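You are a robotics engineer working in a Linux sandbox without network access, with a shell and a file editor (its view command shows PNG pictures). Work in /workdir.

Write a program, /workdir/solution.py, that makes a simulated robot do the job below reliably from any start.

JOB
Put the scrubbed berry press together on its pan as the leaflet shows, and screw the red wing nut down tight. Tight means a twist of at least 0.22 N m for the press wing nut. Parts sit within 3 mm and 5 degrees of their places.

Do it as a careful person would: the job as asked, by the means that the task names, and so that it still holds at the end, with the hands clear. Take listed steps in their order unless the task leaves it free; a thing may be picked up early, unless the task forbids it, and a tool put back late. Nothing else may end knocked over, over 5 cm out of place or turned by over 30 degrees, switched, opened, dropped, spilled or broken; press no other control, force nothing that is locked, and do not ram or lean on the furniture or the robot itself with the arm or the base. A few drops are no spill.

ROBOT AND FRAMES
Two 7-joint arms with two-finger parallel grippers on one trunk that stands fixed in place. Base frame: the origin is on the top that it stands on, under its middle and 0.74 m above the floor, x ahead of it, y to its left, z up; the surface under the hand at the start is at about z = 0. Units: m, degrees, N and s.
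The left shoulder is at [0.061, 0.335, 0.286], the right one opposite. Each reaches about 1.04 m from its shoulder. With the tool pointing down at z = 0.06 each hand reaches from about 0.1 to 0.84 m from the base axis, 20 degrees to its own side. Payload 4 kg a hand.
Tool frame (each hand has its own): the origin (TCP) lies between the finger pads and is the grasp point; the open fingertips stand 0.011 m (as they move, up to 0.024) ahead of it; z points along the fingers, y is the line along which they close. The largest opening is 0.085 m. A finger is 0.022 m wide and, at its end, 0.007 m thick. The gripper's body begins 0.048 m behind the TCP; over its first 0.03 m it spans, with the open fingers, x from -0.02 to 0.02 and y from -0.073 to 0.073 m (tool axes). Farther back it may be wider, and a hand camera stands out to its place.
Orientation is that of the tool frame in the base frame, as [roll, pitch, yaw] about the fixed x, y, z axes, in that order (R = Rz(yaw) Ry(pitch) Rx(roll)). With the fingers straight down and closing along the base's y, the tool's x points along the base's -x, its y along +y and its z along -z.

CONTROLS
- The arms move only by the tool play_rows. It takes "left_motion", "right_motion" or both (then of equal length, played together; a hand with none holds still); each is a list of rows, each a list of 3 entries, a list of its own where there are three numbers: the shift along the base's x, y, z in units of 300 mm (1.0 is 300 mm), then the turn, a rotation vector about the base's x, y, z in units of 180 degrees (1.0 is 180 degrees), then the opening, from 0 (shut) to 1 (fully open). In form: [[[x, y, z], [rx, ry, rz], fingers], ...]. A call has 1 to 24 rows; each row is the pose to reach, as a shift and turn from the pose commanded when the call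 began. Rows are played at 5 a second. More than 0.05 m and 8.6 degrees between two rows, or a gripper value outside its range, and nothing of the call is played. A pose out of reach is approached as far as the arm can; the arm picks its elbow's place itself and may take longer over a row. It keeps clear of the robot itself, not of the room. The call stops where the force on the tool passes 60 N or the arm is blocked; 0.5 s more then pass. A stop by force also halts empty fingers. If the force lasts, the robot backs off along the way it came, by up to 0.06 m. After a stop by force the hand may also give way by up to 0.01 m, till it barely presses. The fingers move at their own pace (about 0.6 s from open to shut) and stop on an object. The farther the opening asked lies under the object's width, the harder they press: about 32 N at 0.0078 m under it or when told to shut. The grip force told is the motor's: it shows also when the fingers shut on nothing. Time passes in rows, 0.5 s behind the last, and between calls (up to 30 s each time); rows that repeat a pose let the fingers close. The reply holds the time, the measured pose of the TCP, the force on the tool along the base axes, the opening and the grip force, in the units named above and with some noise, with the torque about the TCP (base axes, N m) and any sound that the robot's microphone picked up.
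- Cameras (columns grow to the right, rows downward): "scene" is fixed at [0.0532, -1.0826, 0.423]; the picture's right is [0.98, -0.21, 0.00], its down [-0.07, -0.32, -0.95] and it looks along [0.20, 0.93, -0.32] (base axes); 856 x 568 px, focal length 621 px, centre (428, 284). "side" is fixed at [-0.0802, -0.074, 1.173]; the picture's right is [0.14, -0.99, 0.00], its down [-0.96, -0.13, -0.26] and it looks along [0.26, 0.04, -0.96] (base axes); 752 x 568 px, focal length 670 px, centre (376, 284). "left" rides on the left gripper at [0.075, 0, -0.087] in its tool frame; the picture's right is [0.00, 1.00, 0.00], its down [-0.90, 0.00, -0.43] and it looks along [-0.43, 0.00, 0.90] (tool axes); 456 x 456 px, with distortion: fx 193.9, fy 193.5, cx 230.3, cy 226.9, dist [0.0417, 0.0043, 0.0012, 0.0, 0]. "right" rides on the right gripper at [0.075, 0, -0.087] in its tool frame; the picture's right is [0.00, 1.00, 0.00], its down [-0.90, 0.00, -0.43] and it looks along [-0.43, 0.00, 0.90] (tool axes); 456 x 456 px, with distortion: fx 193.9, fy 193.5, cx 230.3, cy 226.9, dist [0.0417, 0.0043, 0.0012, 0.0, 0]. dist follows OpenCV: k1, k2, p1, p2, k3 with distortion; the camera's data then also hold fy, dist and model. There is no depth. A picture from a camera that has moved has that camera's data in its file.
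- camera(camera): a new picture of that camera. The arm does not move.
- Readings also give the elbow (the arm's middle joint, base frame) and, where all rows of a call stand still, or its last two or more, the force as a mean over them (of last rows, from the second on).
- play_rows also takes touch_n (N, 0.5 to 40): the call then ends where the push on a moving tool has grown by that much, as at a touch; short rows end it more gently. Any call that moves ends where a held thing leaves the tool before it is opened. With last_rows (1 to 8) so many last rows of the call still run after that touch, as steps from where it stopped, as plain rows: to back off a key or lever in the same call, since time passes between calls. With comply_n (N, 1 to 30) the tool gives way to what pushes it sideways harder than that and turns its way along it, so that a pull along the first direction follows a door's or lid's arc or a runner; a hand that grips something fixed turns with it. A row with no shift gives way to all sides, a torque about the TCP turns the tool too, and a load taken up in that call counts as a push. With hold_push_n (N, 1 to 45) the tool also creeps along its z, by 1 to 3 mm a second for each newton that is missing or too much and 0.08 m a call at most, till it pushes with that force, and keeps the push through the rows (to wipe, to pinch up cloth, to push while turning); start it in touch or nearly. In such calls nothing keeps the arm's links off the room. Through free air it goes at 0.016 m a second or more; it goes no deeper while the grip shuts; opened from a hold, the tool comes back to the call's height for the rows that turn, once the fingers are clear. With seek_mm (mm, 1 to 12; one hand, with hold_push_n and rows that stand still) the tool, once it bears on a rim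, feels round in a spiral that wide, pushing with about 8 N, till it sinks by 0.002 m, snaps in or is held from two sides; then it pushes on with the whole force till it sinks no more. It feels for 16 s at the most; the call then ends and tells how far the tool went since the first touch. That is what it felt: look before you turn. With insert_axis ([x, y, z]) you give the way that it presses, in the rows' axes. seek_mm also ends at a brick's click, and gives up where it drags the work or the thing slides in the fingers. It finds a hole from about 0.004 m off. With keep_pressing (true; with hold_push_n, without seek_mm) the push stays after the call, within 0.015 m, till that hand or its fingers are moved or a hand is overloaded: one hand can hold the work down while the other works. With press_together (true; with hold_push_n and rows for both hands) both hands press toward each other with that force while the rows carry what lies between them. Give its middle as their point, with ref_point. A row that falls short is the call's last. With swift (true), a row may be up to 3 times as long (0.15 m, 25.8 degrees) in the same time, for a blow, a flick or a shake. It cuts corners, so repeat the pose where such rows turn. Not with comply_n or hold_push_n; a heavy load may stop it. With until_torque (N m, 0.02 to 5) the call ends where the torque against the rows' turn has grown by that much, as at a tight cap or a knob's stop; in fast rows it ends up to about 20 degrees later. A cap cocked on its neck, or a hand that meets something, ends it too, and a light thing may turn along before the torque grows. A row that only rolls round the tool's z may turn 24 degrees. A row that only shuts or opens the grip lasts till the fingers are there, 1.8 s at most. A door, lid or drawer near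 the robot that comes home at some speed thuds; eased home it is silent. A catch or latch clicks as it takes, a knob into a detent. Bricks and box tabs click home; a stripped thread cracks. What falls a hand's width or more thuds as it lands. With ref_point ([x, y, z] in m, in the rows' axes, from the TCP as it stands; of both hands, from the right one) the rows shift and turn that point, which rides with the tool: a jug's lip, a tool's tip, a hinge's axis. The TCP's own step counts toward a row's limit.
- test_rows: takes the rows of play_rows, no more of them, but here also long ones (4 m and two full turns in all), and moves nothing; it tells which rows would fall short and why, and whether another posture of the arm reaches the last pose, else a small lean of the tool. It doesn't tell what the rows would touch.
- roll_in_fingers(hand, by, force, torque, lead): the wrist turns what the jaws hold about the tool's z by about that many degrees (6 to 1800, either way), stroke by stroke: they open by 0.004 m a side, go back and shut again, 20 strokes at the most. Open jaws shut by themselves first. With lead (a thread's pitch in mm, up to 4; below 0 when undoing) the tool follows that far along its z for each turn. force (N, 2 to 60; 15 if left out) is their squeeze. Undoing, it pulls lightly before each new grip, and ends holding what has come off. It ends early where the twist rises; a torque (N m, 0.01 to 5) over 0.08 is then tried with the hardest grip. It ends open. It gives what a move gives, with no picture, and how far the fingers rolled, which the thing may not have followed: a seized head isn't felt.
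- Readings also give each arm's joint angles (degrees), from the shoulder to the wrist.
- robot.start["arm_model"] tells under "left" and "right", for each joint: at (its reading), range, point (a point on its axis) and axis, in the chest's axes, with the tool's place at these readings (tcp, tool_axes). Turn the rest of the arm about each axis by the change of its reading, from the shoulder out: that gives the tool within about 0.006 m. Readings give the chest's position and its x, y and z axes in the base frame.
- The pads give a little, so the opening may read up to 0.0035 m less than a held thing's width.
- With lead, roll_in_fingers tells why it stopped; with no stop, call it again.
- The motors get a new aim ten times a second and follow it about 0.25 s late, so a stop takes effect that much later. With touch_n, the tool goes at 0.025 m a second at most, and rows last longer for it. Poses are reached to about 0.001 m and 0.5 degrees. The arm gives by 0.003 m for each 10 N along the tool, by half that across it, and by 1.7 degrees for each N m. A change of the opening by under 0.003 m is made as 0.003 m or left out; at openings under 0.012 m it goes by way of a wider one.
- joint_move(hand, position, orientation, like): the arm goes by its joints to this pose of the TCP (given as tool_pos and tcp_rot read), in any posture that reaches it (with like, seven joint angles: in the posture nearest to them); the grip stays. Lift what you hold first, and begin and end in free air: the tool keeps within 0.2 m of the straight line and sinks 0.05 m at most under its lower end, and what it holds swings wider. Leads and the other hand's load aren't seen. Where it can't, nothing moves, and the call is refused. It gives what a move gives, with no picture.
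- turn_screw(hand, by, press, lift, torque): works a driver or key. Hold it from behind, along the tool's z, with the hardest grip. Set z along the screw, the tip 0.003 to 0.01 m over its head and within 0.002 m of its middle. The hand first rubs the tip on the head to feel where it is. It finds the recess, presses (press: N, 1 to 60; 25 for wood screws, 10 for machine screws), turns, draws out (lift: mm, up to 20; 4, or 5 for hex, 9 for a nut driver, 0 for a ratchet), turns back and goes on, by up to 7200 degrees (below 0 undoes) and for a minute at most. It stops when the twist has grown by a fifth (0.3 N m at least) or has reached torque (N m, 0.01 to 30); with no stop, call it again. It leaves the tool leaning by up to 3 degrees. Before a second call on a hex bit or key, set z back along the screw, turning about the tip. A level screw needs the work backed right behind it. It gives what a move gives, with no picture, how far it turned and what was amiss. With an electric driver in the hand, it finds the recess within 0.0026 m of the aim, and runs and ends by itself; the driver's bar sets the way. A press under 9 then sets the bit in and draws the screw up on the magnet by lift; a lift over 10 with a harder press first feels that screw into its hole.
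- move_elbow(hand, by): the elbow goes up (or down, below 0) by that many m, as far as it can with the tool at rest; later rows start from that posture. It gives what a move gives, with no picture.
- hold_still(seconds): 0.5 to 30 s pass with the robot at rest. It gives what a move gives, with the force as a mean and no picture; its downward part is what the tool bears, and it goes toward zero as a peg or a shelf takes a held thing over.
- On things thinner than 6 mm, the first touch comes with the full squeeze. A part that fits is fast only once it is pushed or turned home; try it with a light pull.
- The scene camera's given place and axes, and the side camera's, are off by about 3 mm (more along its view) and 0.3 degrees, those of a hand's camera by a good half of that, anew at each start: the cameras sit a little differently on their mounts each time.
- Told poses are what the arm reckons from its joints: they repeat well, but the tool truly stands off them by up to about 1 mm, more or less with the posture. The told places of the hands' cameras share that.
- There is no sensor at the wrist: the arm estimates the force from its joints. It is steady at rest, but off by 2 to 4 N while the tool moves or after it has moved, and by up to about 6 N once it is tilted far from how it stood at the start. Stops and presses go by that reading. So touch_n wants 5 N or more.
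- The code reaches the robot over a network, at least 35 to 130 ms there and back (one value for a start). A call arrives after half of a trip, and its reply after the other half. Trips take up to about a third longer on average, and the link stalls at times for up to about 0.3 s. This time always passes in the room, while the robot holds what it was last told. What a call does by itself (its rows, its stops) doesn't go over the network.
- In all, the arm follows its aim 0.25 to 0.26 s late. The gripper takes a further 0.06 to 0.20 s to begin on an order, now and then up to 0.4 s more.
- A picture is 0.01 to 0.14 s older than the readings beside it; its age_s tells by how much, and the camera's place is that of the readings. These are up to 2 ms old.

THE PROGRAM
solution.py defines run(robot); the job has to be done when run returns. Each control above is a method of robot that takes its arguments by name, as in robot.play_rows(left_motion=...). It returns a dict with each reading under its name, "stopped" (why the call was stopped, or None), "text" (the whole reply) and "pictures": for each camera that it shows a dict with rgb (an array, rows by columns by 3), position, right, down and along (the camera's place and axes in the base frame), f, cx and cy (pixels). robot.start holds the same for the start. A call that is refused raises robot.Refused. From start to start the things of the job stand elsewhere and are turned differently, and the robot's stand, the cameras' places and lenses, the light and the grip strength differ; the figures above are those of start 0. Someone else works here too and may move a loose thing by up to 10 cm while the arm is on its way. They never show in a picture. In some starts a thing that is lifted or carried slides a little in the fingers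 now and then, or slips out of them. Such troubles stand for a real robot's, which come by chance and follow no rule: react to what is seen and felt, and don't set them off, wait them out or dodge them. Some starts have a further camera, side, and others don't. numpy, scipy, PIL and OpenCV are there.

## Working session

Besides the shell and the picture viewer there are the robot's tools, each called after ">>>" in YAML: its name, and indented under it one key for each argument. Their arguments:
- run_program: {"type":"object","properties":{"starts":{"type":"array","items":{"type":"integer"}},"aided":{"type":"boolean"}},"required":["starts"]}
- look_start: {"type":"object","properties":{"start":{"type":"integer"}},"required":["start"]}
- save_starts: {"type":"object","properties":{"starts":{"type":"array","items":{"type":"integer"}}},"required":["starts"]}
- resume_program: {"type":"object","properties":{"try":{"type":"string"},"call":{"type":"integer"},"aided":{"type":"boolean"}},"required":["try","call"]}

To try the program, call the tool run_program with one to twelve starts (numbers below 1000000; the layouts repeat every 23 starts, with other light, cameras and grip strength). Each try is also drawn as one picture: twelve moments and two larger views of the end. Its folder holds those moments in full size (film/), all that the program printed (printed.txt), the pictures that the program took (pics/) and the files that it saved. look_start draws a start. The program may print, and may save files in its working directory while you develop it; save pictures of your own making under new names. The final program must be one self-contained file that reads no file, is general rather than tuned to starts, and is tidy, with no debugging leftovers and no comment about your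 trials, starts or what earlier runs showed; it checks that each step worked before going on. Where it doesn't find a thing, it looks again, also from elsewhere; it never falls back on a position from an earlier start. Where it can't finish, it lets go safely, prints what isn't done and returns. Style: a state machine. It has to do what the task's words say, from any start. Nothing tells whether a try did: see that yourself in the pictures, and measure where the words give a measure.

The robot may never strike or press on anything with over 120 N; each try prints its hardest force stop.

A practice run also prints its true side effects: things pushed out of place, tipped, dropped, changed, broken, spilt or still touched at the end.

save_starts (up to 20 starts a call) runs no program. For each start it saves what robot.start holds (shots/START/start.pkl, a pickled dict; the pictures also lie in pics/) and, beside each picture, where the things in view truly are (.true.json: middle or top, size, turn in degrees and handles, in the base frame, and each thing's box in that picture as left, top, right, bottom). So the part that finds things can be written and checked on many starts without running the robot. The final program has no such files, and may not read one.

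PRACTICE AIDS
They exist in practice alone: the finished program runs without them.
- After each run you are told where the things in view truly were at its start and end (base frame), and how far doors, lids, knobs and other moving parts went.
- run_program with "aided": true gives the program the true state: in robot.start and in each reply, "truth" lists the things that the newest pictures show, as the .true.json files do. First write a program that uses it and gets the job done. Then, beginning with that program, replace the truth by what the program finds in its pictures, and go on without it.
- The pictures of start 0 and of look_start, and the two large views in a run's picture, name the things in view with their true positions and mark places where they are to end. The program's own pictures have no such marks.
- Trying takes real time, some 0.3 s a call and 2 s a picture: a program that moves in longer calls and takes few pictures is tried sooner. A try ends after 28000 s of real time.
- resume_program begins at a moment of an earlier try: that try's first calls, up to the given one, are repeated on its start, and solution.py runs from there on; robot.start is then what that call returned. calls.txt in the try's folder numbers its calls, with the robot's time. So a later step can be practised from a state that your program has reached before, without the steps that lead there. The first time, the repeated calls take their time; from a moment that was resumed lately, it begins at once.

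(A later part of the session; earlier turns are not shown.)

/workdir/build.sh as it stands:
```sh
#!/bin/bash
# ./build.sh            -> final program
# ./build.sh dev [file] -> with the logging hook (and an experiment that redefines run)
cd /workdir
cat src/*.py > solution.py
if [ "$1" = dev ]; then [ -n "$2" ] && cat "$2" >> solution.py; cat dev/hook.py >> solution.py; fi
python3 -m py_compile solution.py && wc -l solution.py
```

```bash
cd /workdir; cat src/h_world.py; cat dev/x9.py dev/hook.py dev/ev.sh
```

```text
# ---------------------------------------------------------------- planning

HOVER = 0.31
STEEPEST_TILT = 77
RISES = np.array([0, 0.005, 0.008, 0.012, 0.025, 0.04, 0.06, 0.085, 0.115, 0.15, 0.2, 1.0])
# The courses of ways: at each corner the rise, and how far the tool has drawn back toward the wrist.
STRAIGHT = np.array([(0.0, 0.0)])
SLANTED = np.array([(0.006, 0.0), (0.04, 0.04), (0.25, 0.09)])
FLAT = np.array([(0.002, 0.0), (0.012, 0.06), (0.25, 0.1)])


def tightness(room):
    """From 0 with ample room to 1 with none left; infinite where room lacks."""
    return np.where(room > 0, np.exp(-np.abs(room)), np.inf)


def travel_cost(posture, postures):
    return 0.06 * np.abs(postures - posture) @ [1, 1, 1, 1, 1, 1, 0.5]


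@dataclass(eq=False)
class Way:
    """A path between a tool pose and the free air above it, where the arm has the posture top.

    A skew way begins along the faces of the pads, however they lean.
    """
    end: np.ndarray
    course: np.ndarray = field(default_factory=lambda: STRAIGHT)
    skew: bool = False
    cost: float = 0.0
    top: np.ndarray = None

    def at(self, rise):
        rise, closing = min(rise, HOVER - self.end[2, 3]), self.end[:3, 1]
        back = unit(np.cross(closing, UP))
        back *= -np.sign(back @ (self.end[:3, 2] + 0.1 * self.end[:3, 0]))
        aside = -self.skew * closing[2] * closing * [1, 1, 0] / max(1 - closing[2] ** 2, 0.1)
        return shift(*(rise * UP + np.interp(rise, *self.course.T) * back + min(rise, 0.04) * aside)) @ self.end

    def between(self, start, stop):
        """The poses to go through from one rise to another."""
        corners = [rise for rise in {*self.course[:2, 0], 0.04} if min(start, stop) < rise < max(start, stop)]
        return [self.at(rise) for rise in sorted(corners, reverse=stop < start) + [stop]]


class World:
    """What stands on the bench, as far as it is known. The bench and its pan stand in a corner of the room.

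    The last piece of furniture is the leaflet: until that is found, all the room that it could take up.
    """

    CORNER = np.array([0.46, 0.615])
    BERTH = 0.012

    def __init__(self, arms, pan):
        self.pan = pan
        unknown = Body(Shape(Block((0.25, 0.9, 0.27), shift(0.34, 0.1, 0.135))), shift(*pan.pose[:3, 3]))
        self.furniture = [Body(TRUNK, np.eye(4)), *[arm.base for arm in arms], unknown]
        self.resting = {arm: arm.body() for arm in arms}
        self.things = []

    def occluders(self, *but):
        return [body for body in (self.pan, *self.furniture, *self.things) if body not in but]

    def gaps(self, spheres, arm, ignore=()):
        """How much room each set of spheres has. What is no part of the job gets a wider berth."""
        centres, radii = spheres[..., :3], spheres[..., 3]
        nearest = (self.pan.pose[:2, 3] + self.CORNER - centres[..., :2]).min(axis=-1) - self.BERTH
        wide = self.furniture + [body for other, body in self.resting.items() if other is not arm]
        for body in (*wide, self.pan, *self.things):
            if body not in ignore:
                distance = body.distance(centres, radii + 0.06) - (self.BERTH if body in wide else 0.0005)
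                nearest = np.minimum(nearest, distance)
        over_bench = (centres[..., 2] - 1.3 * radii).min(axis=-1) + 0.002
        return np.minimum((nearest - radii).min(axis=-1), np.where(over_bench > 0, np.inf, over_bench))

    def hand_room(self, arm, tools, carried, ignore=()):
        """The room about what rides with the tool, 1 being a fair amount."""
        spheres = np.broadcast_to(carried, tools.shape[:-2] + carried.shape).copy()
        spheres[..., :3] = carried[:, :3] @ np.swapaxes(tools[..., :3, :3], -1, -2) + tools[..., None, :3, 3]
        return self.gaps(spheres, arm, ignore) / 0.008

    def link_room(self, arm, postures):
        """The room about the arm's links, 1 being a fair amount."""
        hand, links = arm.kinematics.spheres(postures, hand_spheres(FULL_OPENING)[::3])
        upper_arm = links[:, None, :7]
        own = length(hand[:, :, None, :3] - upper_arm[..., :3]) - hand[:, :, None, 3] - upper_arm[..., 3] + 0.01
        return np.minimum(self.gaps(links[:, 3:], arm, [arm.base]), own.min(axis=(1, 2))) / 0.025

    def posture_risk(self, arm, postures):
        straight_wrist = np.exp(-np.abs(postures[:, 5]) / 0.25)
        return (tightness(self.link_room(arm, postures)) + tightness((arm.kinematics.leeway(postures) - 3) / 10)
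                + straight_wrist)

    def best_posture(self, arm, goals, carried):
        """The safest near posture that holds one of the goals, or None."""
        postures, which = arm.kinematics.solutions(goals)
        if not len(postures):
            return None
        costs = (tightness(self.hand_room(arm, goals, carried))[which] + self.posture_risk(arm, postures)
                 + travel_cost(arm.posture, postures))
        return postures[costs.argmin()] if np.isfinite(costs.min()) else None

    def best_way(self, arm, ways, loads, start):
        """The best of the ways for an arm that comes from the posture start, or None.

        Each load is a set of spheres that ride with the tool from some height up, and the bodies that it may touch.
        """
        ways = [way for way in ways if angle_between(way.end[:3, 2], -UP) < STEEPEST_TILT]
        if not ways:
            return None
        paths = np.array([[way.at(rise) for rise in RISES] for way in ways])
        rooms = [np.where(paths[..., 2, 3] < lowest, np.inf, self.hand_room(arm, paths, spheres, ignore))
                 for spheres, lowest, ignore in loads]
        costs = tightness(np.min(rooms, axis=(0, 2))) + [0.3 * way.course.any() for way in ways]
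        free = np.flatnonzero(np.isfinite(costs))
        if not len(free):
            return None
        postures, which = arm.kinematics.solutions(paths[free, 0])
        if not len(postures):
            return None
        which, risks = free[which], self.posture_risk(arm, postures)
        for goals in paths[which][:, [5, 7, 9, 10, 11]].swapaxes(0, 1):
            before, postures = postures, arm.kinematics.follow(postures, goals, 3)
            smooth = arm.kinematics.reaches(postures, goals) & (np.abs(postures - before).max(axis=1) < 0.7)
            risks = np.maximum(risks, np.where(smooth, self.posture_risk(arm, postures), np.inf))
        costs = costs[which] + risks + travel_cost(start, postures)
        best = costs.argmin()
        return replace(ways[which[best]], cost=costs[best], top=postures[best]) if np.isfinite(costs[best]) else None

    def route(self, arm, goal, carried):
        """Postures to swing through, the goal last. Near its ends the route may be as tight as they are."""
        kinematics, ends = arm.kinematics, np.array([arm.posture, goal])

        def rooms(postures):
            tools = kinematics.chain(postures)[0]
            return np.minimum(self.hand_room(arm, tools, carried), self.link_room(arm, postures)), tools[:, 2, 3]

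        end_rooms, end_heights = rooms(ends)
        usual = np.clip(end_rooms.min() - 0.1, 0.2, 0.9)

        def toward(a, b):
            """The posture b if the line from a to it is clear, else a point short of the first obstacle."""
            postures = np.linspace(a, b, int(np.abs(b - a).max() / 0.07) + 3)
            room, heights = rooms(postures)
            near_ends = (end_rooms - 0.3 + np.abs(postures[:, None] - ends).max(axis=2)).min(axis=1)
            blocked = (room < np.minimum(usual, near_ends)) | (heights < end_heights.min() - 0.03)
            return postures[int(0.7 * blocked.argmax())] if blocked.any() else b

        def shortened(path):
            farthest = next((i for i in range(len(path) - 1, 1, -1) if toward(path[0], path[i]) is path[i]), 1)
            return [path[farthest]] + (shortened(path[farthest:]) if farthest < len(path) - 1 else [])

        if toward(ends[0], goal) is goal:
            return [goal]
        random = np.random.default_rng(0)
        trees = [[[ends[0]]], [[goal]]]
        for attempt in range(1000):
            near, far = trees[attempt % 2], trees[1 - attempt % 2]
            spread = np.radians([30, 20, 30, 20, 30, 25, 40]) * min(0.4 + attempt / 150, 2.5)
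            via = np.clip(ends[0] + random.random(7) * (goal - ends[0]) + spread * random.normal(size=7),
                          kinematics.low + 0.1, kinematics.high - 0.1)
            branch = min(near, key=lambda path: length(path[-1] - via))
            via = toward(branch[-1], via)
            if length(via - branch[-1]) > 0.1:
                near.append(branch + [via])
                other = min(far, key=lambda path: length(path[-1] - via))
                if toward(via, other[-1]) is other[-1]:
                    path = branch + [via] + other[::-1]
                    return shortened(path[::-1] if attempt % 2 else path)
        raise Setback("no way leads there")


# ---- experiment: the nut is dropped, found and righted, several times
_rng = None
_n = [0]
Job.open_seats = property(lambda s: [] if _n[0] > 4 else SEATS[-1:])
_grasp = Job.grasp
def grasp(self):
    global _rng
    task, arm = self.task, self.task.arm
    if _rng is None:
        _rng = np.random.default_rng(int(abs(self.readings.robot.start['left_tool_pos'][0] * 1e4)))
    if task.seat is not SEATS[-1]:
        return _grasp(self)
    _n[0] += 1
    if _n[0] > 4:
        self.retreat()
        return self.choose
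    arm.set_opening(0)
    task.hold = inverse(task.part.pose) @ arm.pose
    self.world.things.remove(task.part)
    h = _rng.choice([0.03, 0.04, 0.06])
    arm.go(task.way.at(h), stride=0.02)
    lean = _rng.choice([-1, 1]) * _rng.uniform(15, 40)
    arm.go(arm.aim @ turn('x', lean), pause=1)
    print('@%d DROP' % _L['n'], round(h, 3), round(lean))
    arm.grip = 0.06
    arm.go(shift(z=0.01) @ arm.aim, pause=3)
    self.setbacks = 0
    self.mishaps.clear()
    raise Setback('dropped on purpose')
Job.grasp = grasp


# ---- dev hook
import pickle as _pickle, time as _time, traceback as _tb
np.set_printoptions(precision=4, suppress=True, linewidth=220)
_L = {'r': {}, 'n': 0, 'sup': None}
def _wrap(owner, name, after=None, before=None):
    f = owner[name] if isinstance(owner, dict) else getattr(owner, name, None)
    if f is None: return
    def g(*a, **k):
        b = before(*a, **k) if before else None
        out = f(*a, **k)
        if after: after(b, out, *a, **k)
        return out
    g.__name__ = name
    if isinstance(owner, dict): owner[name] = g
    else: setattr(owner, name, g)
def _mm(v): return np.round(np.array(v) * 1e3, 1).tolist()
def _truth(body):
    T = _L['r'].get('truth')
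    if not T: return None
    t = min(T, key=lambda t: length(np.array(t['centre']) - body.middle))
    return t if length(np.array(t['centre']) - body.middle) < 0.03 else None
def _err(body, R=np.eye(3)):
    t = _truth(body)
    return ('err', _mm((body.middle - t['centre']) @ R), 'tilt', t['tilt']) if t else ()
def _sight(b, out, job, part, *a, **k):
    print('@%d sight' % _L['n'], part.kind.name, out, np.round(_L['sup'], 2).tolist(), _mm((part.pose - b)[:2, 3]), *_err(part, part.pose[:3, :3] if part.kind is STAVE else np.eye(3)))
def _inhand(b, out, body, view, *a, **k):
    print('@%d inhand' % _L['n'], _mm((body.pose - out.pose)[2, 3]), *_err(out, np.column_stack([unit(view.tool[:3, 0] * [1, 1, 0]), view.tool[:3, 1], UP])))
def _measure(b, out, job):
    print('      pan', _mm((out.pose - job.pans[job.task.arm].pose)[:3, 3]))
def _choose(b, out, job):
    t = job.task
    if t and out and out.__name__ == 'approach':
        print('@%d CHOOSE' % _L['n'], t.part.kind.name, SEATS.index(t.seat) if t.seat in SEATS else 'ASIDE', t.arm.hand, 'grip', (t.part.kind.grips + t.part.kind.spare_grips + t.part.kind.lying_grips).index(t.grip), 'course', t.way.course[0, 0], 'tilt', round(angle_between(t.part.pose[:3, 2], UP)), 'to tilt', round(angle_between(t.seat.pose[:3, 2], UP)), 'cost', round(t.way.cost, 1), _mm(t.part.pose[:2, 3]), 'cpu', round(_time.process_time()))
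def _nut(b, out, job):
    t = job.task
    print('@%d nut' % _L['n'], t.strokes, 'torque', t.torque, 'z', _mm(t.part.pose[2, 3] - t.seat.pose[2, 3]), 'lag', round(wrapped(heading(t.part.pose[:2, 0]) - heading(t.arm.pose[:2, 0]), 180)), np.round(_L['sup'], 2).tolist(), 'q7', round(np.degrees(t.arm.posture[6])))
def _release(job):
    print('@%d release' % _L['n'], job.task.part.kind.name, 'off', _mm(job.task.arm.pose[:3, 3] - job.task.way.end[:3, 3]))
def _cands(b, out, kind, *a, **k):
    print('@%d found' % _L['n'], kind.name, [np.round(c.pose[:2, 3], 3).tolist() for c in out])
def _search(b, out, job):
    p = job.task.part
    print('@%d search' % _L['n'], p.kind.name, _mm(p.middle), 'tilt', round(angle_between(p.pose[:3, 2], UP)), *_err(p))
def _likeliest(b, out, kind, bodies, views, others, fav=()):
    print('@%d likeliest' % _L['n'], sorted({(round(float(s), 2), n, round(angle_between(b.pose[:3, 2], UP))) for b in [*bodies, *fav] for s, n in [support(b, views, others)]})[::-1][:5])
def _swung(b, out, body, view, *a):
    print('@%d swung' % _L['n'], np.round(difference(out.pose, body.pose).reshape(2, 3) @ view.tool[:3, :3] * [[1e3], [1]], 1).ravel().tolist(), 'sup', round(support(out, [view])[0], 2), 'tilt', round(angle_between(out.pose[:3, 2], UP), 1), *_err(out))
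def _rise(arm, h, *a, **k):
    if h < 0.3 and _tb.extract_stack()[-3].name == 'insert': print('@%d PROBE' % _L['n'], round(arm.height, 4))
def _snapshot(job, what, n):
    w, t = job.world, job.task
    if not w or not job.parts: return None
    return dict(what=what, n=n, parts=[(p.kind.name, p.pose.copy(), SEATS.index(p.seat) if p.seat else None, p in w.things) for p in job.parts],
                rack=job.rack.pose.copy(), pan=w.pan.pose, pans=[job.pans[a].pose for a in job.arms], leaf=w.furniture[-1].pose if w.furniture[-1].shape is LEAFLET else None,
                lens=[(a.lens.mount, a.lens.cast) for a in job.arms], q=[a.posture for a in job.arms], opening=[a.opening for a in job.arms], active=job.active and job.arms.index(job.active), setbacks=job.setbacks,
                task=t and dict(part=job.parts.index(t.part), arm=job.arms.index(t.arm), foot=t.foot.copy(), seat=t.seat.pose, grip=(t.grip.pose, t.grip.width), end=t.way.end, course=t.way.course, top=t.way.top, hold=t.hold))
def _snap(what):
    def before(job):
        with open('snap.pkl', 'ab') as f: _pickle.dump(_snapshot(job, what, _L['n']), f)
    return before
if 'Job' in globals():
    for _w in ('choose', 'search', 'approach', 'carry'): _wrap(Job, _w, None, _snap(_w))
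    _wrap(globals(), 'support', lambda b, out, *a, **k: _L.update(sup=out))
    _wrap(Job, 'search', _search); _wrap(globals(), 'likeliest', _likeliest); _wrap(globals(), 'swung', _swung)
    _wrap(globals(), 'slid', _inhand); _wrap(globals(), 'candidates', _cands)
    _wrap(Job, 'sight', _sight, lambda job, part, *a, **k: part.pose.copy()); _wrap(Job, 'measure', _measure); _wrap(Job, 'choose', _choose)
    _wrap(Job, 'inspect_nut', _nut); _wrap(Job, 'release', None, _release); _wrap(Arm, 'rise_to', None, _rise)
class _Logged:
    def __init__(s, robot):
        s.robot, s.start, s.Refused, s.n = robot, robot.start, robot.Refused, 0
        s.f = open('log.pkl', 'wb'); _pickle.dump(('start', {}, robot.start), s.f); s.t0 = _time.time()
    def __getattr__(s, name):
        def call(**kw):
            s.n += 1; t = _time.time()
            try:
                r = getattr(s.robot, name)(**kw)
            except s.robot.Refused as e:
                _pickle.dump((name, kw, str(e)), s.f); print('   #%d' % s.n, name, 'REFUSED', e); raise
            _pickle.dump((name, kw, r), s.f); s.f.flush(); _L['r'] = r; _L['n'] = s.n
            h = kw.get('hand') or kw.get('camera') or ('left' if 'left_motion' in kw else 'right')
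            o = {k: v for k, v in kw.items() if not k.endswith('motion') and k not in ('hand', 'position', 'orientation')}
            if 'like' in o: o['like'] = np.round(o['like']).astype(int).tolist()
            if h + '_tool_pos' in r:
                known = set(s.start) | {'truth'}
                extra = {k: v for k, v in r.items() if k not in known and 'mean' not in k and 'joints allow' not in k}
                print('   #%d %.1fs(%d)' % (s.n, r['time_s'], _time.time() - s.t0), name[:5], h[0], len(kw.get(h + '_motion', '')), o or '', r[h + '_tool_pos'], r[h + '_tcp_rot'], 'F', r[h + '_wrist_force'], 'T', r[h + '_ft_torque'],
                      'w', r[h + '_gripper_width'], r[h + '_grip_force'], 'q', np.round(r[h + '_joint angles']).astype(int).tolist(), r['stopped'] or '', extra or '', list(r['pictures']) or '')
            else:
                print('   #%d' % s.n, name, o, '' if name == 'camera' else r['text'][:300])
            return r
        return call
_run = run
def run(robot):
    try:
        _run(_Logged(robot))
    except Exception:
        print(_tb.format_exc())
    print('cpu', _time.process_time())
    print('\n' * 3000)
#!/bin/bash
# ev.sh RUN [N] -> events of a run
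grep -E 'DROP|CHOOSE|Setback|search|likeliest|swung|PROBE|False|done|together|Error|File| nut ' runs/$1/printed.txt | grep -v '^   #' | grep -v 'dropped on purpose' | sed -e 's/stopped in row . (.* hand): //' -e 's/; the commanded.*//' -e 's/ cpu.*//' | cut -c1-150 | uniq -c | sed 's/^ *1 //' | head -${2:-70}
```

```bash
cd /workdir; sed -n 1,330p src/j_job.py
```

```text
# ---------------------------------------------------------------- the job

OPEN_HAND = hand_spheres(FULL_OPENING)
PARKED = np.radians([0, -30, 0, 55, 0, 55])
APPROACH_PLAY = 0.02
RELEASE_PLAY = 0.008
SEATED_WITHIN = 0.0035
PROBES = 0.001 * np.array([(0, 0, 0), (2, 0, 0), (-2, 0, 0), (0, 1.5, 0), (0, -1.5, 0), (4, 0, 0), (-4, 0, 0)])
SNUG_TORQUE = 0.2
TIGHT_TORQUE = 0.45
MOST_STROKES = 45
SETBACKS_PER_SEAT = 14
LOOK_HEIGHT = 0.135


@dataclass(eq=False)
class Part(Body):
    kind: Kind = None
    seat: Seat = None

    @property
    def leaning(self):
        return not self.upright and not laid_down(self.kind, self)

    def spheres(self, frame):
        """The part as spheres in a frame that has this pose in the part's own."""
        points = self.shape.points[::len(self.shape.points) // 90 + 1]
        return np.pad(apply(inverse(frame), points), ((0, 0), (0, 1)), constant_values=0.001)


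@dataclass(eq=False)
class Task:
    """One trip of a part to a seat. While the part is carried, hold is the tool's pose in the part's frame.

    foot is where the part's origin is thought to be, and searched lists where it was looked for in vain.
    For the nut, strokes counts the turns of the wrist, and torque is what the last of them ran up against.
    """
    part: Part
    seat: Seat
    arm: Arm
    grip: Grip
    way: Way
    foot: np.ndarray
    hold: np.ndarray = None
    searched: list = field(default_factory=list)
    setbacks: int = 0
    strokes: int = 0
    torque: float = 0.0

    @property
    def rise(self):
        """How far the hand is above the end of its way."""
        return self.arm.height - self.way.end[2, 3]

    @property
    def gripped(self):
        return abs(self.arm.opening - self.grip.width) < min(0.004, self.grip.width / 2)


class Job:
    """The state machine. Each state is a method that returns the next state, or raises a Setback."""

    def __init__(self, robot):
        self.readings = Readings(robot)
        self.arms = [Arm(self.readings, hand) for hand in ("left", "right")]
        self.views = [arm.first_view for arm in self.arms]
        self.world = self.rack = self.task = self.active = None
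        self.parts, self.pans, self.mishaps = [], {}, Counter()
        self.setbacks = 0

    def run(self):
        for view in self.views:
            learn_cast(view)
        state = self.locate_pan
        while state != self.finish and self.setbacks < SETBACKS_PER_SEAT:
            try:
                state = state()
            except Setback as setback:
                print(f"Setback in {state.__name__}: {setback}")
                self.setbacks += 1
                if self.task:
                    state = self.recover
        self.finish()

    @property
    def open_seats(self):
        return [seat for seat in SEATS if not any(part.seat is seat for part in self.parts)]

    # ------------------------------------------------------------ getting about

    def travel(self, arm, posture, carried=OPEN_HAND):
        if self.active not in (None, arm):
            self.park(self.active)
        self.active = arm
        for via in self.world.route(arm, posture, carried):
            arm.swing(via)

    def park(self, arm):
        self.travel(arm, np.append(PARKED, np.clip(arm.posture[6], -2, 2)))
        self.world.resting[arm], self.active = arm.body(), None

    def retreat(self):
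        """Takes the hand up into free air, as far as the arm goes: along its way if it is on that, else straight up."""
        arm, way, rise = self.active or self.task.arm, self.task.way, self.task.rise
        offset = arm.pose[:3, 3] - way.at(rise)[:3, 3]
        with suppress(OutOfReach):
            if length(offset) < 0.02:
                arm.aim = arm.pose
                arm.go(*[shift(*(offset + pose[:3, 3] - arm.pose[:3, 3])) @ arm.pose for pose in way.between(rise, 1)],
                       stride=0.015)
            arm.rise_to(HOVER - 0.001)

    def look_from(self, arms, eye, azimuths=range(0, 360, 30), tilts=(10, 25)):
        """A view from the point eye by the first of the arms that gets there, in a list; else an empty list."""
        for arm in arms:
            goals = np.array([aimed(azimuth, tilt) for azimuth in azimuths for tilt in tilts])
            goals[:, :3, 3] = eye - goals[:, :3, :3] @ arm.lens.mount[:3, 3]
            posture = self.world.best_posture(arm, goals, OPEN_HAND)
            if posture is not None:
                self.travel(arm, posture)
                if arm.opening < FULL_OPENING - 0.01:
                    arm.set_opening(FULL_OPENING)
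                return [arm.look()]
        return []

    def look_about(self, arms, point, radius, height):
        """Views from up to four sides of the point, from other ones after each setback."""
        eyes = [apply(turn("z", 35 * self.setbacks + azimuth), (radius, 0, height)) for azimuth in range(0, 360, 90)]
        return [view for eye in eyes for view in self.look_from(arms, point * [1, 1, 0] + eye, tilts=[10])]

    def look_over_side(self, arm):
        """Views of the arm's half of the bench, from other places after each setback."""
        centre = self.world.pan.pose[:3, 3] + apply(turn("z", 140 * self.setbacks), (0.04 * bool(self.setbacks), 0, 0))
        return [view for x, y in ((-0.15, 0.2), (0.1, 0.2), (0.13, 0.42), (-0.07, 0.45))
                for view in self.look_from([arm], centre + [x, arm.side * y, 0.42])]

    # ------------------------------------------------------------ planning

    def way_to_seat(self, arm, seat, grip, hold, start):
        turns = STRAINER.turns if seat.any_turn else seat.kind.turns
        ways = [Way(end) for end in self.world.pan.pose @ seat.pose @ turns @ hold]
        return self.world.best_way(arm, ways, [(hand_spheres(grip.width + RELEASE_PLAY), 0, ())], start)

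    def way_to_part(self, arm, part, grip, courses):
        """The best way for the open hand to the part, and back with it.

        The part may touch what it touches now, and a stave may slide along what it stands at or leans on.
        """
        ends = part.pose @ part.kind.turns @ grip.pose
        if part.pose[2, 2] > 0.9 and part.pose[2, 3] > 0.003:
            courses = STRAIGHT, SLANTED + [0.104, 0]
        free = self.world.gaps(part.spheres(inverse(part.pose))[:, None], arm, [part]) > 0.003
        height = ends[:, 2, 3].max()
        loads = [(hand_spheres(grip.width + APPROACH_PLAY), 0, ()), (OPEN_HAND, max(height + 0.059, LOOK_HEIGHT), ())]
        if not part.upright:
            loads.append((hand_spheres(grip.width), 0, [part]))
        ways = [Way(end, course, skew=True) for end in ends for course in courses]
        if free.any():
            slack = 0.007 if part.leaning or part in self.racked() else 0.001 * min(self.setbacks, 5)
            loads.append((part.spheres(grip.pose)[free] - [0, 0, 0, slack], height + 0.007, [part]))
        return self.world.best_way(arm, ways, loads, arm.posture)

    def picks(self, parts, grips, courses):
        """The ways to grip one of the parts, each as (cost, part, arm, grip, way)."""
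        found = []
        for part, (rank, grip), arm in itertools.product(parts, enumerate(grips), self.arms):
            way = self.way_to_part(arm, part, grip, courses)
            if way:
                habit = 0.2 * min(rank, 6) + 0.3 * (arm is not self.active) + 0.4 * self.mishaps[part, arm, grip]
                found.append((way.cost + habit, part, arm, grip, way))
        return found

    def free_spots(self, part):
        """Points of the bare bench, the roomiest and nearest first."""
        centre, spots = self.world.pan.pose[:3, 3], []
        points = grid((0.38, centre[1]), (0.2, 0.44), 0.04).reshape(-1, 3)
        room = np.min([body.distance(points + 0.03 * UP) for body in self.world.occluders(part)], 0) - part.shape.radius
        merits = np.minimum(room, 0.1) - 0.05 * length(points - part.middle) - 0.05 * length(points - centre)
        for best in np.argsort(-merits):
            if room[best] > 0.02 and all(length(points[best] - spot) > 0.1 for spot in spots):
                spots.append(points[best])
        return spots[:4]

    def standing_room(self, part):
        """Seats to stand the part on for a while: for a stave the free slots of the rack."""
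        to_pan = inverse(self.world.pan.pose)
        if part.kind is NUT and not part.upright:
            return [Seat(NUT, to_pan @ shift(*spot) @ turn("z", angle) @ ON_ITS_RIM, 0.0, short=0.002)
                    for spot in self.free_spots(part) for angle in range(0, 360, 45)]
        if part.kind is not STAVE:
            return [Seat(part.kind, to_pan @ shift(*spot), 0.0, True, 0.005) for spot in self.free_spots(part)]
        others = self.world.occluders(part, self.rack)
        return [Seat(STAVE, to_pan @ slot, slot[2, 3] + SLOT_DEPTH) for slot in self.rack.pose @ SLOTS
                if min(body.distance(apply(slot, STAVE.shape.points)).min() for body in others) > 0.003]

    def lying_room(self, part):
        """Seats to lay a toppled part on, from which it can be picked up with a grip that would stand it up."""
        kind, to_pan = part.kind, inverse(self.world.pan.pose)
        seats = [Seat(kind, to_pan @ shift(*spot) @ turn("z", angle) @ lying, lying[2, 3], short=0.01)
                 for spot in self.free_spots(part) for angle in range(0, 360, 60) for lying in kind.lying]
        return [seat for seat in seats if not part.upright and any(
            self.way_to_seat(arm, seat, grip, grip.pose, arm.posture)
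            for grip in kind.spare_grips + kind.grips for arm in self.arms)]

    def best_task(self, picks, seats):
        """The best of the picks that also leads to one of the seats that there are for its part, or None."""
        best_cost, best, seats = np.inf, None, cache(seats)
        for cost, part, arm, grip, way in sorted(picks, key=first):
            for seat in seats(part) if cost + 0.4 < best_cost else ():
                onward = self.way_to_seat(arm, seat, grip, grip.pose, way.top)
                if onward and cost + onward.cost < best_cost:
                    best_cost, best = cost + onward.cost, Task(part, seat, arm, grip, way, part.pose[:3, 3])
        return best

    def task_for(self, parts, seat):
        """A trip of one of the parts to the seat, or else to where it can be gripped anew; or None."""
        kind, courses = seat.kind, (STRAIGHT, SLANTED, FLAT)
        task = self.best_task(self.picks(parts, kind.grips, courses[:2]), lambda part: [seat])
        if task:
            return task
        picks = self.picks(parts, kind.spare_grips + kind.grips, courses)
        return (self.best_task(picks, self.standing_room)
                or self.best_task(picks + self.picks(parts, kind.lying_grips, courses), self.lying_room))

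    def clearing_task(self, wanted, seat):
        """A trip that takes away a neighbour which keeps the hands from the wanted part, or None."""
        world, things = self.world, self.world.things
        neighbours = sorted((part for part in self.parts if not part.seat and part.kind not in (seat.kind, STAVE)),
                            key=lambda part: length(part.middle - wanted.middle))
        for count, neighbour in enumerate(neighbours[:4], 1):
            world.things = [thing for thing in things if thing not in neighbours[:count]]
            freed = self.task_for([wanted], seat)
            world.things = things
            if freed:
                picks = self.picks([neighbour], neighbour.kind.grips + neighbour.kind.spare_grips, (STRAIGHT, SLANTED))
                return self.best_task(picks, lambda part: [
                    spot for spot in self.standing_room(part)
                    if length((world.pan.pose @ spot.pose)[:3, 3] - wanted.middle) > 0.22])
        return None

    # ------------------------------------------------------------ looking

    def racked(self):
        """For each slot of the rack the stave that stands in it, or None."""
        staves = [part for part in self.parts if part.kind is STAVE and part.pose[2, 2] > 0.98 and part in self.world.things]
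        return [next((stave for stave in staves if length(stave.pose[:3, 3] - slot[:3, 3]) < 0.005), None)
                for slot in self.rack.pose @ SLOTS]

    def sight_rack(self, views):
        """Corrects the rack's place by the views, and with it the staves in it."""
        racked = self.racked()
        rack = Body(rack_shape([stave and inverse(self.rack.pose) @ stave.pose for stave in racked]), self.rack.pose)
        self.rack.pose = relocated(rack, views, self.world.occluders(self.rack, *racked), turning=1).pose
        for stave, slot in zip(racked, self.rack.pose @ SLOTS):
            if stave:
                stave.pose = leaned(stave, slot, views, self.world.occluders(stave))

    def sight(self, part, views):
        """Corrects the part's place by the views; tells whether the last of them shows it there.

        A stave has little outline against the others, so it is placed by the rack that it stands in.
        """
        others = self.world.occluders(part)
        if part.kind is STRAINER and not part.upright:
            wall, _ = sieve_wall(views[:1], part.middle, others)
            return wall is not None and length((wall - apply(part.pose, SIEVE_MIDDLE))[:2]) < 0.008
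        if part in self.racked():
            self.sight_rack(views)
            found = part
        elif part.leaning:
            found = refined(part, views, (0.001,) * 3 + (1,) * 3, others)
        else:
            found = relocated(part, views, others, turning=3 * bool(part.kind.period or not part.upright))
        seen = support(found, views[-1:], others)[0] > part.kind.sure
        if seen:
            part.pose = found.pose
        return seen

    def pan_in(self, views, *held):
        """The pan as these views show it, which share their errors with all else that is measured in them."""
        return refined(self.pans[self.active], views, (0.0005, 0.0005, 0.0003, 0, 0, 0.1), (*self.world.things, *held), (2.5, 2))

    def measure(self):
        """Takes the held part's place in the hand from a picture; gives the pan as the same picture shows it.

        A part that was picked up toppled may also sit turned between the pads.
        """
        task = self.task
        view = task.arm.look()
        held = slid(Body(task.part.shape, view.tool @ inverse(task.hold)), view)
        if not task.part.upright:
            held = swung(held, view, apply(view.tool, (0, 0, fingertip(task.grip.width) - 0.005)))
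        task.hold = inverse(held.pose) @ view.tool
        return self.pan_in([view], held)

    def is_seated(self, part, seat, views):
        """Whether the part has the seat's pose, with a margin for what a picture can't tell."""
        errors = difference(part.pose @ part.kind.turns, self.pan_in(views).pose @ seat.pose)
        turned = length(errors[:, 3:5] if seat.any_turn or not part.kind.period else errors[:, 3:]).min()
        return length(errors[0, :3]) < 0.0022 and turned < 4

    # ------------------------------------------------------------ the states that find things

    def locate_pan(self):
        """Finds the pan, from where the hands are or else from higher up."""
        if self.setbacks:
            for arm in self.arms:
                roll = 60 * np.sign(arm.posture[6])
                arm.go(shift(z=min(0.05, 0.5 - arm.height)) @ arm.aim @ turn("z", roll))
                self.views.append(arm.look())
        pan = find_pan(self.views)
        if not pan:
            raise Setback("the pan was not found")
        self.world, self.views, self.setbacks = World(self.arms, pan), [], 0
        return self.survey

    def survey(self):
        """Measures the pan with each hand's camera, and takes pictures of the whole bench."""
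        world, pan_views = self.world, []
        centre = world.pan.pose[:3, 3]
        self.park(self.arms[1])
        for arm in self.arms:
            outward, near = heading(centre - arm.kinematics.shoulder) + 13 * self.setbacks * (-1) ** self.setbacks, []
            for swing, tilt, height in ((-110, 0, 0.33), (-40, 15, 0.4), (40, 0, 0.33), (110, 15, 0.4)):
                azimuth = outward + swing * arm.side
                eye = centre + apply(turn("z", azimuth), (0 if tilt else 0.06, 0, height))
                near += self.look_from([arm], eye, azimuth + np.array([-10, 0, 10]), [tilt])
            if len(near) < 3:
```

```bash
cd /workdir; sed -n 331,645p src/j_job.py
```

```text
                raise Setback("the pan could not be seen from enough sides")
            self.pans[arm] = calibrate(arm.lens, world.pan, near)
            pan_views += near
            self.views += near + self.look_over_side(arm)
        turned = turn_to_outlet(self.pans[arm], pan_views)
        if turned is None:
            raise Setback("the pan's outlet was not found")
        self.pans = {arm: Body(PAN, pan.pose @ turned) for arm, pan in self.pans.items()}
        world.pan, self.setbacks = self.pans[arm], 0
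        return self.take_stock

    def take_stock(self):
        """Finds the leaflet, the rack and the loose parts in the pictures, after a setback in more of them."""
        world = self.world
        for arm in self.arms[::-1] if self.setbacks else ():
            self.views += self.look_over_side(arm)
        world.things, parts = [], []
        leaflet = find_leaflet(self.views, world.pan)
        if leaflet:
            world.furniture[-1] = leaflet
        elif self.setbacks < 2:
            raise Setback("the leaflet was not found")
        for kind in (FULL_RACK, PRESS_PLATE, NUT, COLLAR, SPACER, HOOP, DRAIN_PLATE, STRAINER):
            count = max(1, sum(seat.kind is kind for seat in SEATS))
            found = candidates(kind, self.views, world.pan.pose[:3, 3] + [0.04, 0, 0], (0.4, 0.6), world.occluders(), count)
            if len(found) < count:
                raise Setback(f"the {kind.name} was not found")
            if kind is FULL_RACK:
                self.rack = Body(RACK, found[0].pose)
                parts += [Part(STAVE.shape, self.rack.pose @ slot, STAVE) for slot in SLOTS]
            else:
                parts += [Part(kind.shape, body.pose, kind) for body in found]
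            world.things = [self.rack] + parts
        self.parts, self.views, self.setbacks = parts, [], 0
        return self.choose

    def other_place(self, arms, views):
        """Where to look for the lost part next: in turns where the whole bench looks most like it, and where it was."""
        task = self.task
        task.searched.append(task.foot)
        if len(task.searched) % 3 == 0:
            return task.searched[0]
        views = views + [view for arm in arms for view in self.look_over_side(arm)]
        bench = task.part.kind, views, self.world.pan.pose[:3, 3] + [0.04, 0, 0], (0.4, 0.6), self.world.occluders()
        places = [body.middle for body in candidates(*bench, 1)]
        places += [cell for _, cell in itertools.islice(patches(*bench, lying=task.part.kind is STRAINER), 6)]
        return next((place for place in places if length(place - task.searched).min() > 0.03), task.part.pose[:3, 3])

    def fallen_strainer(self, arms, views):
        """The strainer if a near look shows it on its side where the views have something like it, else None."""
        others = self.world.occluders()
        _, spot = next(patches(STRAINER, views, self.task.foot, 0.16, others, lying=True), (0, self.task.foot))
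        near = self.look_about(arms, spot, 0.03, 0.18)
        return lying_strainer(near, spot, others) if near else None

    def search(self):
        """Looks for a part that may not be where it was thought to be: first nearby, then all over the bench."""
        task, part, kind, world = self.task, self.task.part, self.task.part.kind, self.world
        if part in world.things:
            world.things.remove(part)
        arms, others = sorted(self.arms, key=lambda arm: arm is not task.arm), world.occluders()
        views = self.look_about(arms, task.foot, 0.1, 0.35)
        found, in_slots = candidates(kind, views, task.foot, 0.16, others, 1), []
        if len(views) > 1:
            found.append(relocated(Body(part.shape, part.pose), views, others, 3 * bool(kind.period), 0.006))
        if kind is NUT:
            found += candidates(kind, views, task.foot, 0.16, others, 1, lying=True)
        if len(views) > 1 and kind is STAVE:
            self.sight_rack(views)
            found += toppled(kind, views, task.foot, others)
            in_slots = [refined(Body(part.shape, slot @ lean), views, (0.0005, 0.0005, 0, 0.5, 0.5, 0.5), others, (2,))
                        for stave, slot in zip(self.racked(), self.rack.pose @ SLOTS) for lean in LEANS if not stave]
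        body = (kind is STRAINER and self.fallen_strainer(arms, views)) or likeliest(kind, found, views, others, in_slots)
        if not body:
            task.foot = self.other_place(arms, views)
            raise Setback(f"the {kind.name} was not found")
        part.pose = body.pose
        world.things.append(part)
        if kind is STAVE:
            self.sight_rack(views)
        if task.seat in SEATS[:-1] and self.is_seated(part, task.seat, views):
            part.seat, self.setbacks = task.seat, 0
        return self.choose

    # ------------------------------------------------------------ the states that move a part

    def choose(self):
        """Plans the trip that fills the next seat, or else one that prepares for it.

        A part that leans goes first, since it may lean on the others.
        """
        if not self.open_seats:
            return self.finish
        seat = self.open_seats[0]
        loose = [part for part in self.parts if part.kind is seat.kind and not part.seat]
        leaning = [part for part in loose if part.leaning and part not in self.racked()]
        task = self.task_for(leaning, seat) or self.task_for(loose, seat) or self.clearing_task(loose[0], seat)
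        if not task:
            raise Setback(f"no grip on the {seat.kind.name}")
        self.task = task
        if task.seat is not seat:
            self.setbacks += 1
            self.mishaps[task.part, task.arm, task.grip] += 1
        return self.approach

    def approach(self):
        """Brings the open fingers about the part, looking at it on the way."""
        part, arm, way = self.task.part, self.task.arm, self.task.way
        self.travel(arm, way.top)
        hold, rise, views = inverse(part.pose) @ way.end, max(0.06, LOOK_HEIGHT - way.end[2, 3]), []
        arm.grip = FULL_OPENING
        arm.go(*way.between(1, rise), pause=1)
        for lower in (0.045, 0.0, 0.0):
            views.append(arm.look())
            if not self.sight(part, views):
                raise Setback(f"the {part.kind.name} is not where it was")
            if part.kind is HOOP and len(views) == 1:
                part.pose = turned_to_lugs(part, views, self.world.occluders(part))
            if length(difference(part.pose @ hold, way.end)[3:]) > 20:
                self.retreat()
                self.setbacks += 1
                return self.choose
            way.end, arm.grip = part.pose @ hold, self.task.grip.width + APPROACH_PLAY
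            if rise > lower and arm.feel(way.at(rise), *way.between(rise, lower)):
                raise Setback(f"the hand met something on its way to the {part.kind.name}")
            rise = lower
        if length(way.end[:3, 3] - arm.pose[:3, 3]) > 0.001:
            arm.aim = arm.pose
            arm.go(way.end, pause=1)
        return self.grasp

    def grasp(self):
        """Grips the part and lifts it. The pads square it up, save for shifts along them and a turn between them."""
        task, arm = self.task, self.task.arm
        arm.set_opening(0)
        if not task.gripped:
            raise Setback(f"the {task.part.kind.name} is not between the fingers")
        error = difference(inverse(task.way.end) @ arm.pose, np.eye(4)) * [1, 0, 1, 0, 1, 0]
        task.hold = inverse(task.part.pose) @ task.way.end @ nudged(np.eye(4), error)
        self.world.things.remove(task.part)
        arm.go(*task.way.between(0, 0.04), stride=0.01)
        arm.go(*task.way.between(0.04, 1))
        return self.carry

    def carry(self):
        """Brings the held part to just over its guide and lines it up."""
        task, arm, seat = self.task, self.task.arm, self.task.seat
        way = self.way_to_seat(arm, seat, task.grip, task.hold, arm.posture)
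        if not way:
            raise Setback(f"no way to the seat of the {seat.kind.name}")
        task.way = way
        self.travel(arm, way.top, np.vstack([hand_spheres(task.grip.width), task.part.spheres(task.hold)]))
        turned = heading((inverse(self.world.pan.pose @ seat.pose) @ way.end @ inverse(task.hold))[:2, 0])
        entry = seat.entry - seat.pose[2, 3]
        arm.go(way.at(entry + 0.04), pause=1)
        for rise in (entry + 0.018, entry + 0.008):
            way.end = self.measure().pose @ seat.pose @ turn("z", turned) @ task.hold
            arm.settle(way.at(rise), inverse(task.hold)[:3, 3])
        return self.insert

    def insert(self):
        """Lowers the part until it rests on its seat. Where it catches on a rim, it is tried a little to the side."""
        task, arm, way = self.task, self.task.arm, self.task.way
        place, entry = way.end @ inverse(task.hold), task.seat.entry - task.seat.pose[2, 3]
        for probe in apply(turn("z", heading(way.end[:2, 1]) + 90), PROBES):
            if probe.any():
                way.end = shift(*probe) @ place @ task.hold
                arm.rise_to(way.end[2, 3] + entry + 0.005)
                arm.settle(way.at(entry + 0.005), inverse(task.hold)[:3, 3])
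            arm.sink_to(way.end[2, 3] + entry - 0.006, stride=0.0015)
            if task.rise < entry - 0.004:
                arm.sink_to(way.end[2, 3] - 0.004)
            if task.rise > task.seat.short + SEATED_WITHIN:
                self.measure()
                way.end = shift(*probe) @ place @ task.hold
            if task.rise <= task.seat.short + SEATED_WITHIN:
                task.part.pose, task.hold = way.end @ inverse(task.hold), None
                task.foot = task.part.pose[:3, 3]
                self.world.things.append(task.part)
                return self.screw if task.seat is SEATS[-1] else self.release
        raise Setback(f"the {task.part.kind.name} did not go home")

    def release(self):
        task, arm = self.task, self.task.arm
        arm.set_opening(task.grip.width + RELEASE_PLAY)
        arm.go(Way(arm.aim, skew=True).at(0.04), stride=0.01)
        arm.grip = min(task.grip.width + 0.03, FULL_OPENING)
        arm.go(shift(z=0.03) @ arm.aim, pause=1)
        return self.check

    def check(self):
        """Makes sure from a picture that the part has stayed where it was put."""
        task = self.task
        views = [task.arm.look()]
        seen = self.sight(task.part, views)
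        task.arm.go(task.way.at(1))
        if task.seat not in SEATS:
            return self.choose if seen and not task.part.leaning else self.search
        if not seen or not self.is_seated(task.part, task.seat, views):
            raise Setback(f"the {task.part.kind.name} is not seen in its place")
        task.part.seat, self.setbacks = task.seat, 0
        return self.choose

    # ------------------------------------------------------------ the states that screw the nut down

    def screw(self):
        """Turns the nut by its hub for as far as the wrist can roll, or till it runs snug."""
        task, arm = self.task, self.task.arm
        task.strokes, task.torque = task.strokes + 1, 0.0
        if task.strokes > MOST_STROKES:
            raise Setback("the wing nut does not go down")
        stroke = max(arm.wrist_turn + 140, 0)
        if arm.twist(task.part.pose, -stroke, 4, hold_push_n=4, until_torque=SNUG_TORQUE):
            task.torque = SNUG_TORQUE
        return self.inspect_nut

    def tighten(self):
        """The hub would slip between the pads, so the fingers stay just clear of it and drive the wings."""
        task = self.task
        task.torque = 0.0
        if task.arm.twist(task.part.pose, -70, 1, until_torque=TIGHT_TORQUE) and abs(task.arm.torque[2]) > 0.4:
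            task.torque = TIGHT_TORQUE
        return self.inspect_nut

    def inspect_nut(self):
        """Lifts the hand off the nut and looks how that stands. A torque counts only once the nut is down."""
        task, arm, nut = self.task, self.task.arm, self.task.part
        arm.set_opening(task.grip.width + APPROACH_PLAY)
        arm.rise_to(task.way.end[2, 3] + 0.042)
        views, others, bottom = [arm.look()], self.world.occluders(nut), task.seat.pose[2, 3]
        poses = [shift(*nut.pose[:2, 3], bottom + 0.006) @ turn("z", angle) for angle in range(0, NUT.period, 5)]
        found = best_placement(nut.shape, poses, (0, 0.008), 0.002, views, others, turn("x", 90)[:3, :3])
        found = refined(found, views, (0, 0, 0.003, 0, 0, 3), others)
        if support(found, views, others)[0] < NUT.sure:
            arm.twist(nut.pose, -30 * np.sign(arm.wrist_turn), 7)
            raise Setback("the wing nut is not seen on the spindle")
        nut.pose = found.pose
        if nut.pose[2, 3] > bottom + SEATED_WITHIN:
            task.torque = 0.0
        if task.torque < TIGHT_TORQUE:
            return self.regrip
        nut.seat = task.seat
        arm.rise_to(HOVER)
        return self.choose

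    def regrip(self):
        """Rolls the wrist back and brings the fingers about the nut's hub again."""
        task, arm, nut = self.task, self.task.arm, self.task.part
        back = 70 - arm.wrist_turn
        back += wrapped(heading(nut.pose[:2, 0]) - heading(arm.pose[:2, 0]) - back, NUT.period)
        arm.twist(nut.pose, back, 7)
        goal = min(nut.pose @ NUT.turns @ NUT.grips[0].pose, key=lambda pose: length(difference(pose, arm.pose)[3:]))
        if arm.feel(shift(z=0.025) @ goal, goal):
            raise Setback("the hand met something on its way to the wing nut")
        arm.set_opening(task.grip.width + 0.004 if task.torque else 0)
        return self.tighten if task.torque else self.screw

    # ------------------------------------------------------------ the states for trouble, and the last ones

    def holds_part(self):
        return bool(self.task) and self.task.hold is not None and self.task.gripped

    def recover(self):
        """Takes the hand up into free air, and goes on from what it still holds."""
        task, arm = self.task, self.task.arm
        if task.strokes:
            return self.inspect_nut
        task.setbacks += 1
        self.mishaps[task.part, arm, task.grip] += 1
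        if self.holds_part():
            self.retreat()
            return self.put_aside if task.setbacks > 1 else self.carry
        if task.hold is not None:
            task.foot = (arm.pose @ inverse(task.hold))[:3, 3]
            task.part.pose, task.hold = task.way.end @ inverse(task.hold), None
        if arm.grip == 0:
            arm.set_opening(task.grip.width + RELEASE_PLAY)
        self.retreat()
        return self.choose if task.part.seat else self.search

    def put_aside(self):
        """Sends the held part to a free place instead of its seat."""
        task = self.task
        for seats in (self.standing_room(task.part), self.lying_room(task.part)):
            ways = [(self.way_to_seat(task.arm, seat, task.grip, task.hold, task.arm.posture), seat)
                    for seat in seats if not np.allclose(seat.pose, task.seat.pose)]
            ways = [(way.cost, seat) for way, seat in ways if way]
            if ways:
                task.seat = min(ways, key=first)[1]
                break
        return self.carry

    def finish(self):
        """Sets down what the hand may still hold, clears the hand away and tells how things stand."""
        with suppress(Setback):
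            if self.holds_part():
                self.retreat()
                self.put_aside()
                self.carry()
        with suppress(Setback):
            if self.holds_part():
                self.task.arm.sink_to(0.02)
            if self.active:
                self.active.set_opening(self.active.opening + RELEASE_PLAY)
                self.active.rise_to(HOVER)
                self.park(self.active)
        left = ", ".join(f"{count} x {name}" for name, count in Counter(seat.kind.name for seat in self.open_seats).items())
        print(f"Not done. Not in place: {left}." if left else "The press is put together and its wing nut is tight.")


def run(robot):
    Job(robot).run()
```

```bash
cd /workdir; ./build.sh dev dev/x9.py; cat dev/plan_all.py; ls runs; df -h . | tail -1
```

```text
2184 solution.py
"""dry planning over the layouts"""
from fake import *
import io,contextlib
def setup(s):
    st=pickle.load(open(f'/workdir/shots/{s}/start.pkl','rb')); f=Fake(st)
    j=Job(f); views=[a.first_view for a in j.arms]
    for v in views: learn_cast(v)
    j.world=w=World(j.arms,find_pan(views)); lf=find_leaflet(views,w.pan)
    w.furniture[-1:]=[lf] if lf else []
    tr=json.load(open(f'/workdir/shots/{s}/pics/000_left.true.json'))['things']
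    j.parts=[Part(KIND[t['name']].shape,true_body(t).pose,KIND[t['name']]) for t in tr]
    S=[p for p in j.parts if p.kind is STAVE]; p=S[0].pose.copy(); p[:3,3]=np.mean([b.pose[:3,3] for b in S],0)*[1,1,0]; j.rack=Body(RACK,p)
    w.things+=j.parts+[j.rack]
    with contextlib.redirect_stdout(io.StringIO()): j.park(j.arms[1]); j.park(j.arms[0])
    return j
def step(j):
    w=j.world; seat=j.open_seats[0]; t0=time.time()
    with contextlib.redirect_stdout(io.StringIO()):
        try:
            j.choose(); t=j.task; part,arm=t.part,t.arm; j.travel(arm,t.way.top); hold=inverse(part.pose)@t.way.end
            w.things.remove(part); back=j.way_to_seat(arm,t.seat,t.grip,hold,arm.posture); j.travel(arm,back.top,np.vstack([hand_spheres(t.grip.width),part.spheres(hold)])); w.things.append(part)
            k=part.kind; tilt=round(angle_between(part.pose[:3,2],UP))
            part.pose=back.end@inverse(hold)
            if t.seat is seat: part.seat=seat
            if k is NUT and part.leaning: part.pose=shift(*part.pose[:2,3])@turn('z',heading(part.pose[:2,0]))
            return f'{k.name[:3]}{"/%d"%tilt if tilt else ""}:{t.way.cost:.1f}{arm.hand[0]}{(k.grips+k.spare_grips+k.lying_grips).index(t.grip)}{"" if not t.way.course.any() else "f" if t.way.course is FLAT else "s"}{"" if t.seat is seat else "[ASIDE]" if part.upright else "[LAY]"}{"(%ds)"%(time.time()-t0) if time.time()-t0>8 else ""} '
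        except Setback as e:
            part=next(p for p in j.parts if p.kind is seat.kind and not p.seat); part.seat=seat; part.pose=w.pan.pose@seat.pose
            return f'[{e}] '
def fill(j,n):
    for seat in SEATS[:n]:
        p=next((p for p in j.parts if p.kind is seat.kind and not p.seat),None) or Part(seat.kind.shape,None,seat.kind)
        if p not in j.parts: j.parts.append(p); j.world.things.append(p)
        p.seat=seat; p.pose=j.world.pan.pose@seat.pose
if __name__=='__main__':
  for s in map(int,sys.argv[1:]):
    j=setup(s); line=f'{s} '; t0=time.time()
    for n in range(24):
        if j.open_seats[0].kind is NUT: break
        line+=step(j)
    print(line,round(time.time()-t0),flush=True)
003_start5
004_start0
005_start0
006_start0
007_start0
008_start21
009_start0
009_start19
010_start10
010_start11
010_start13
010_start17
010_start18
010_start2
010_start21
010_start3
010_start4
010_start5
010_start6
010_start8
011_start0
011_start10
011_start20
011_start4
012_start0
012_start10
012_start20
012_start4
013_start0
013_start1
013_start10
013_start13
013_start20
013_start3
013_start4
013_start5
014_start5
015_start5
016_start0
016_start1
016_start12
016_start13
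016_start14
016_start2
016_start5
016_start6
016_start7
016_start8
017_start10
017_start11
017_start15
017_start16
017_start17
017_start3
017_start4
017_start9
018_start10
018_start11
018_start15
018_start16
018_start17
018_start18
018_start19
018_start3
018_start4
018_start9
019_start19
019_start20
019_start21
019_start22
019_start23
019_start24
019_start25
019_start28
019_start30
019_start31
019_start35
019_start36
020_start0
020_start11
020_start14
020_start17
020_start20
020_start3
020_start5
020_start8
021_start13
021_start17
021_start22
021_start3
021_start8
021_start9
022_start11
022_start13
022_start14
022_start20
022_start22
022_start3
022_start5
022_start9
023_start0
023_start14
023_start19
023_start2
023_start30
023_start35
023_start6
023_start8
024_start0
024_start12
024_start19
024_start35
024_start6
024_start8
/dev/vda        252G  4.7G   77G   6% /
```

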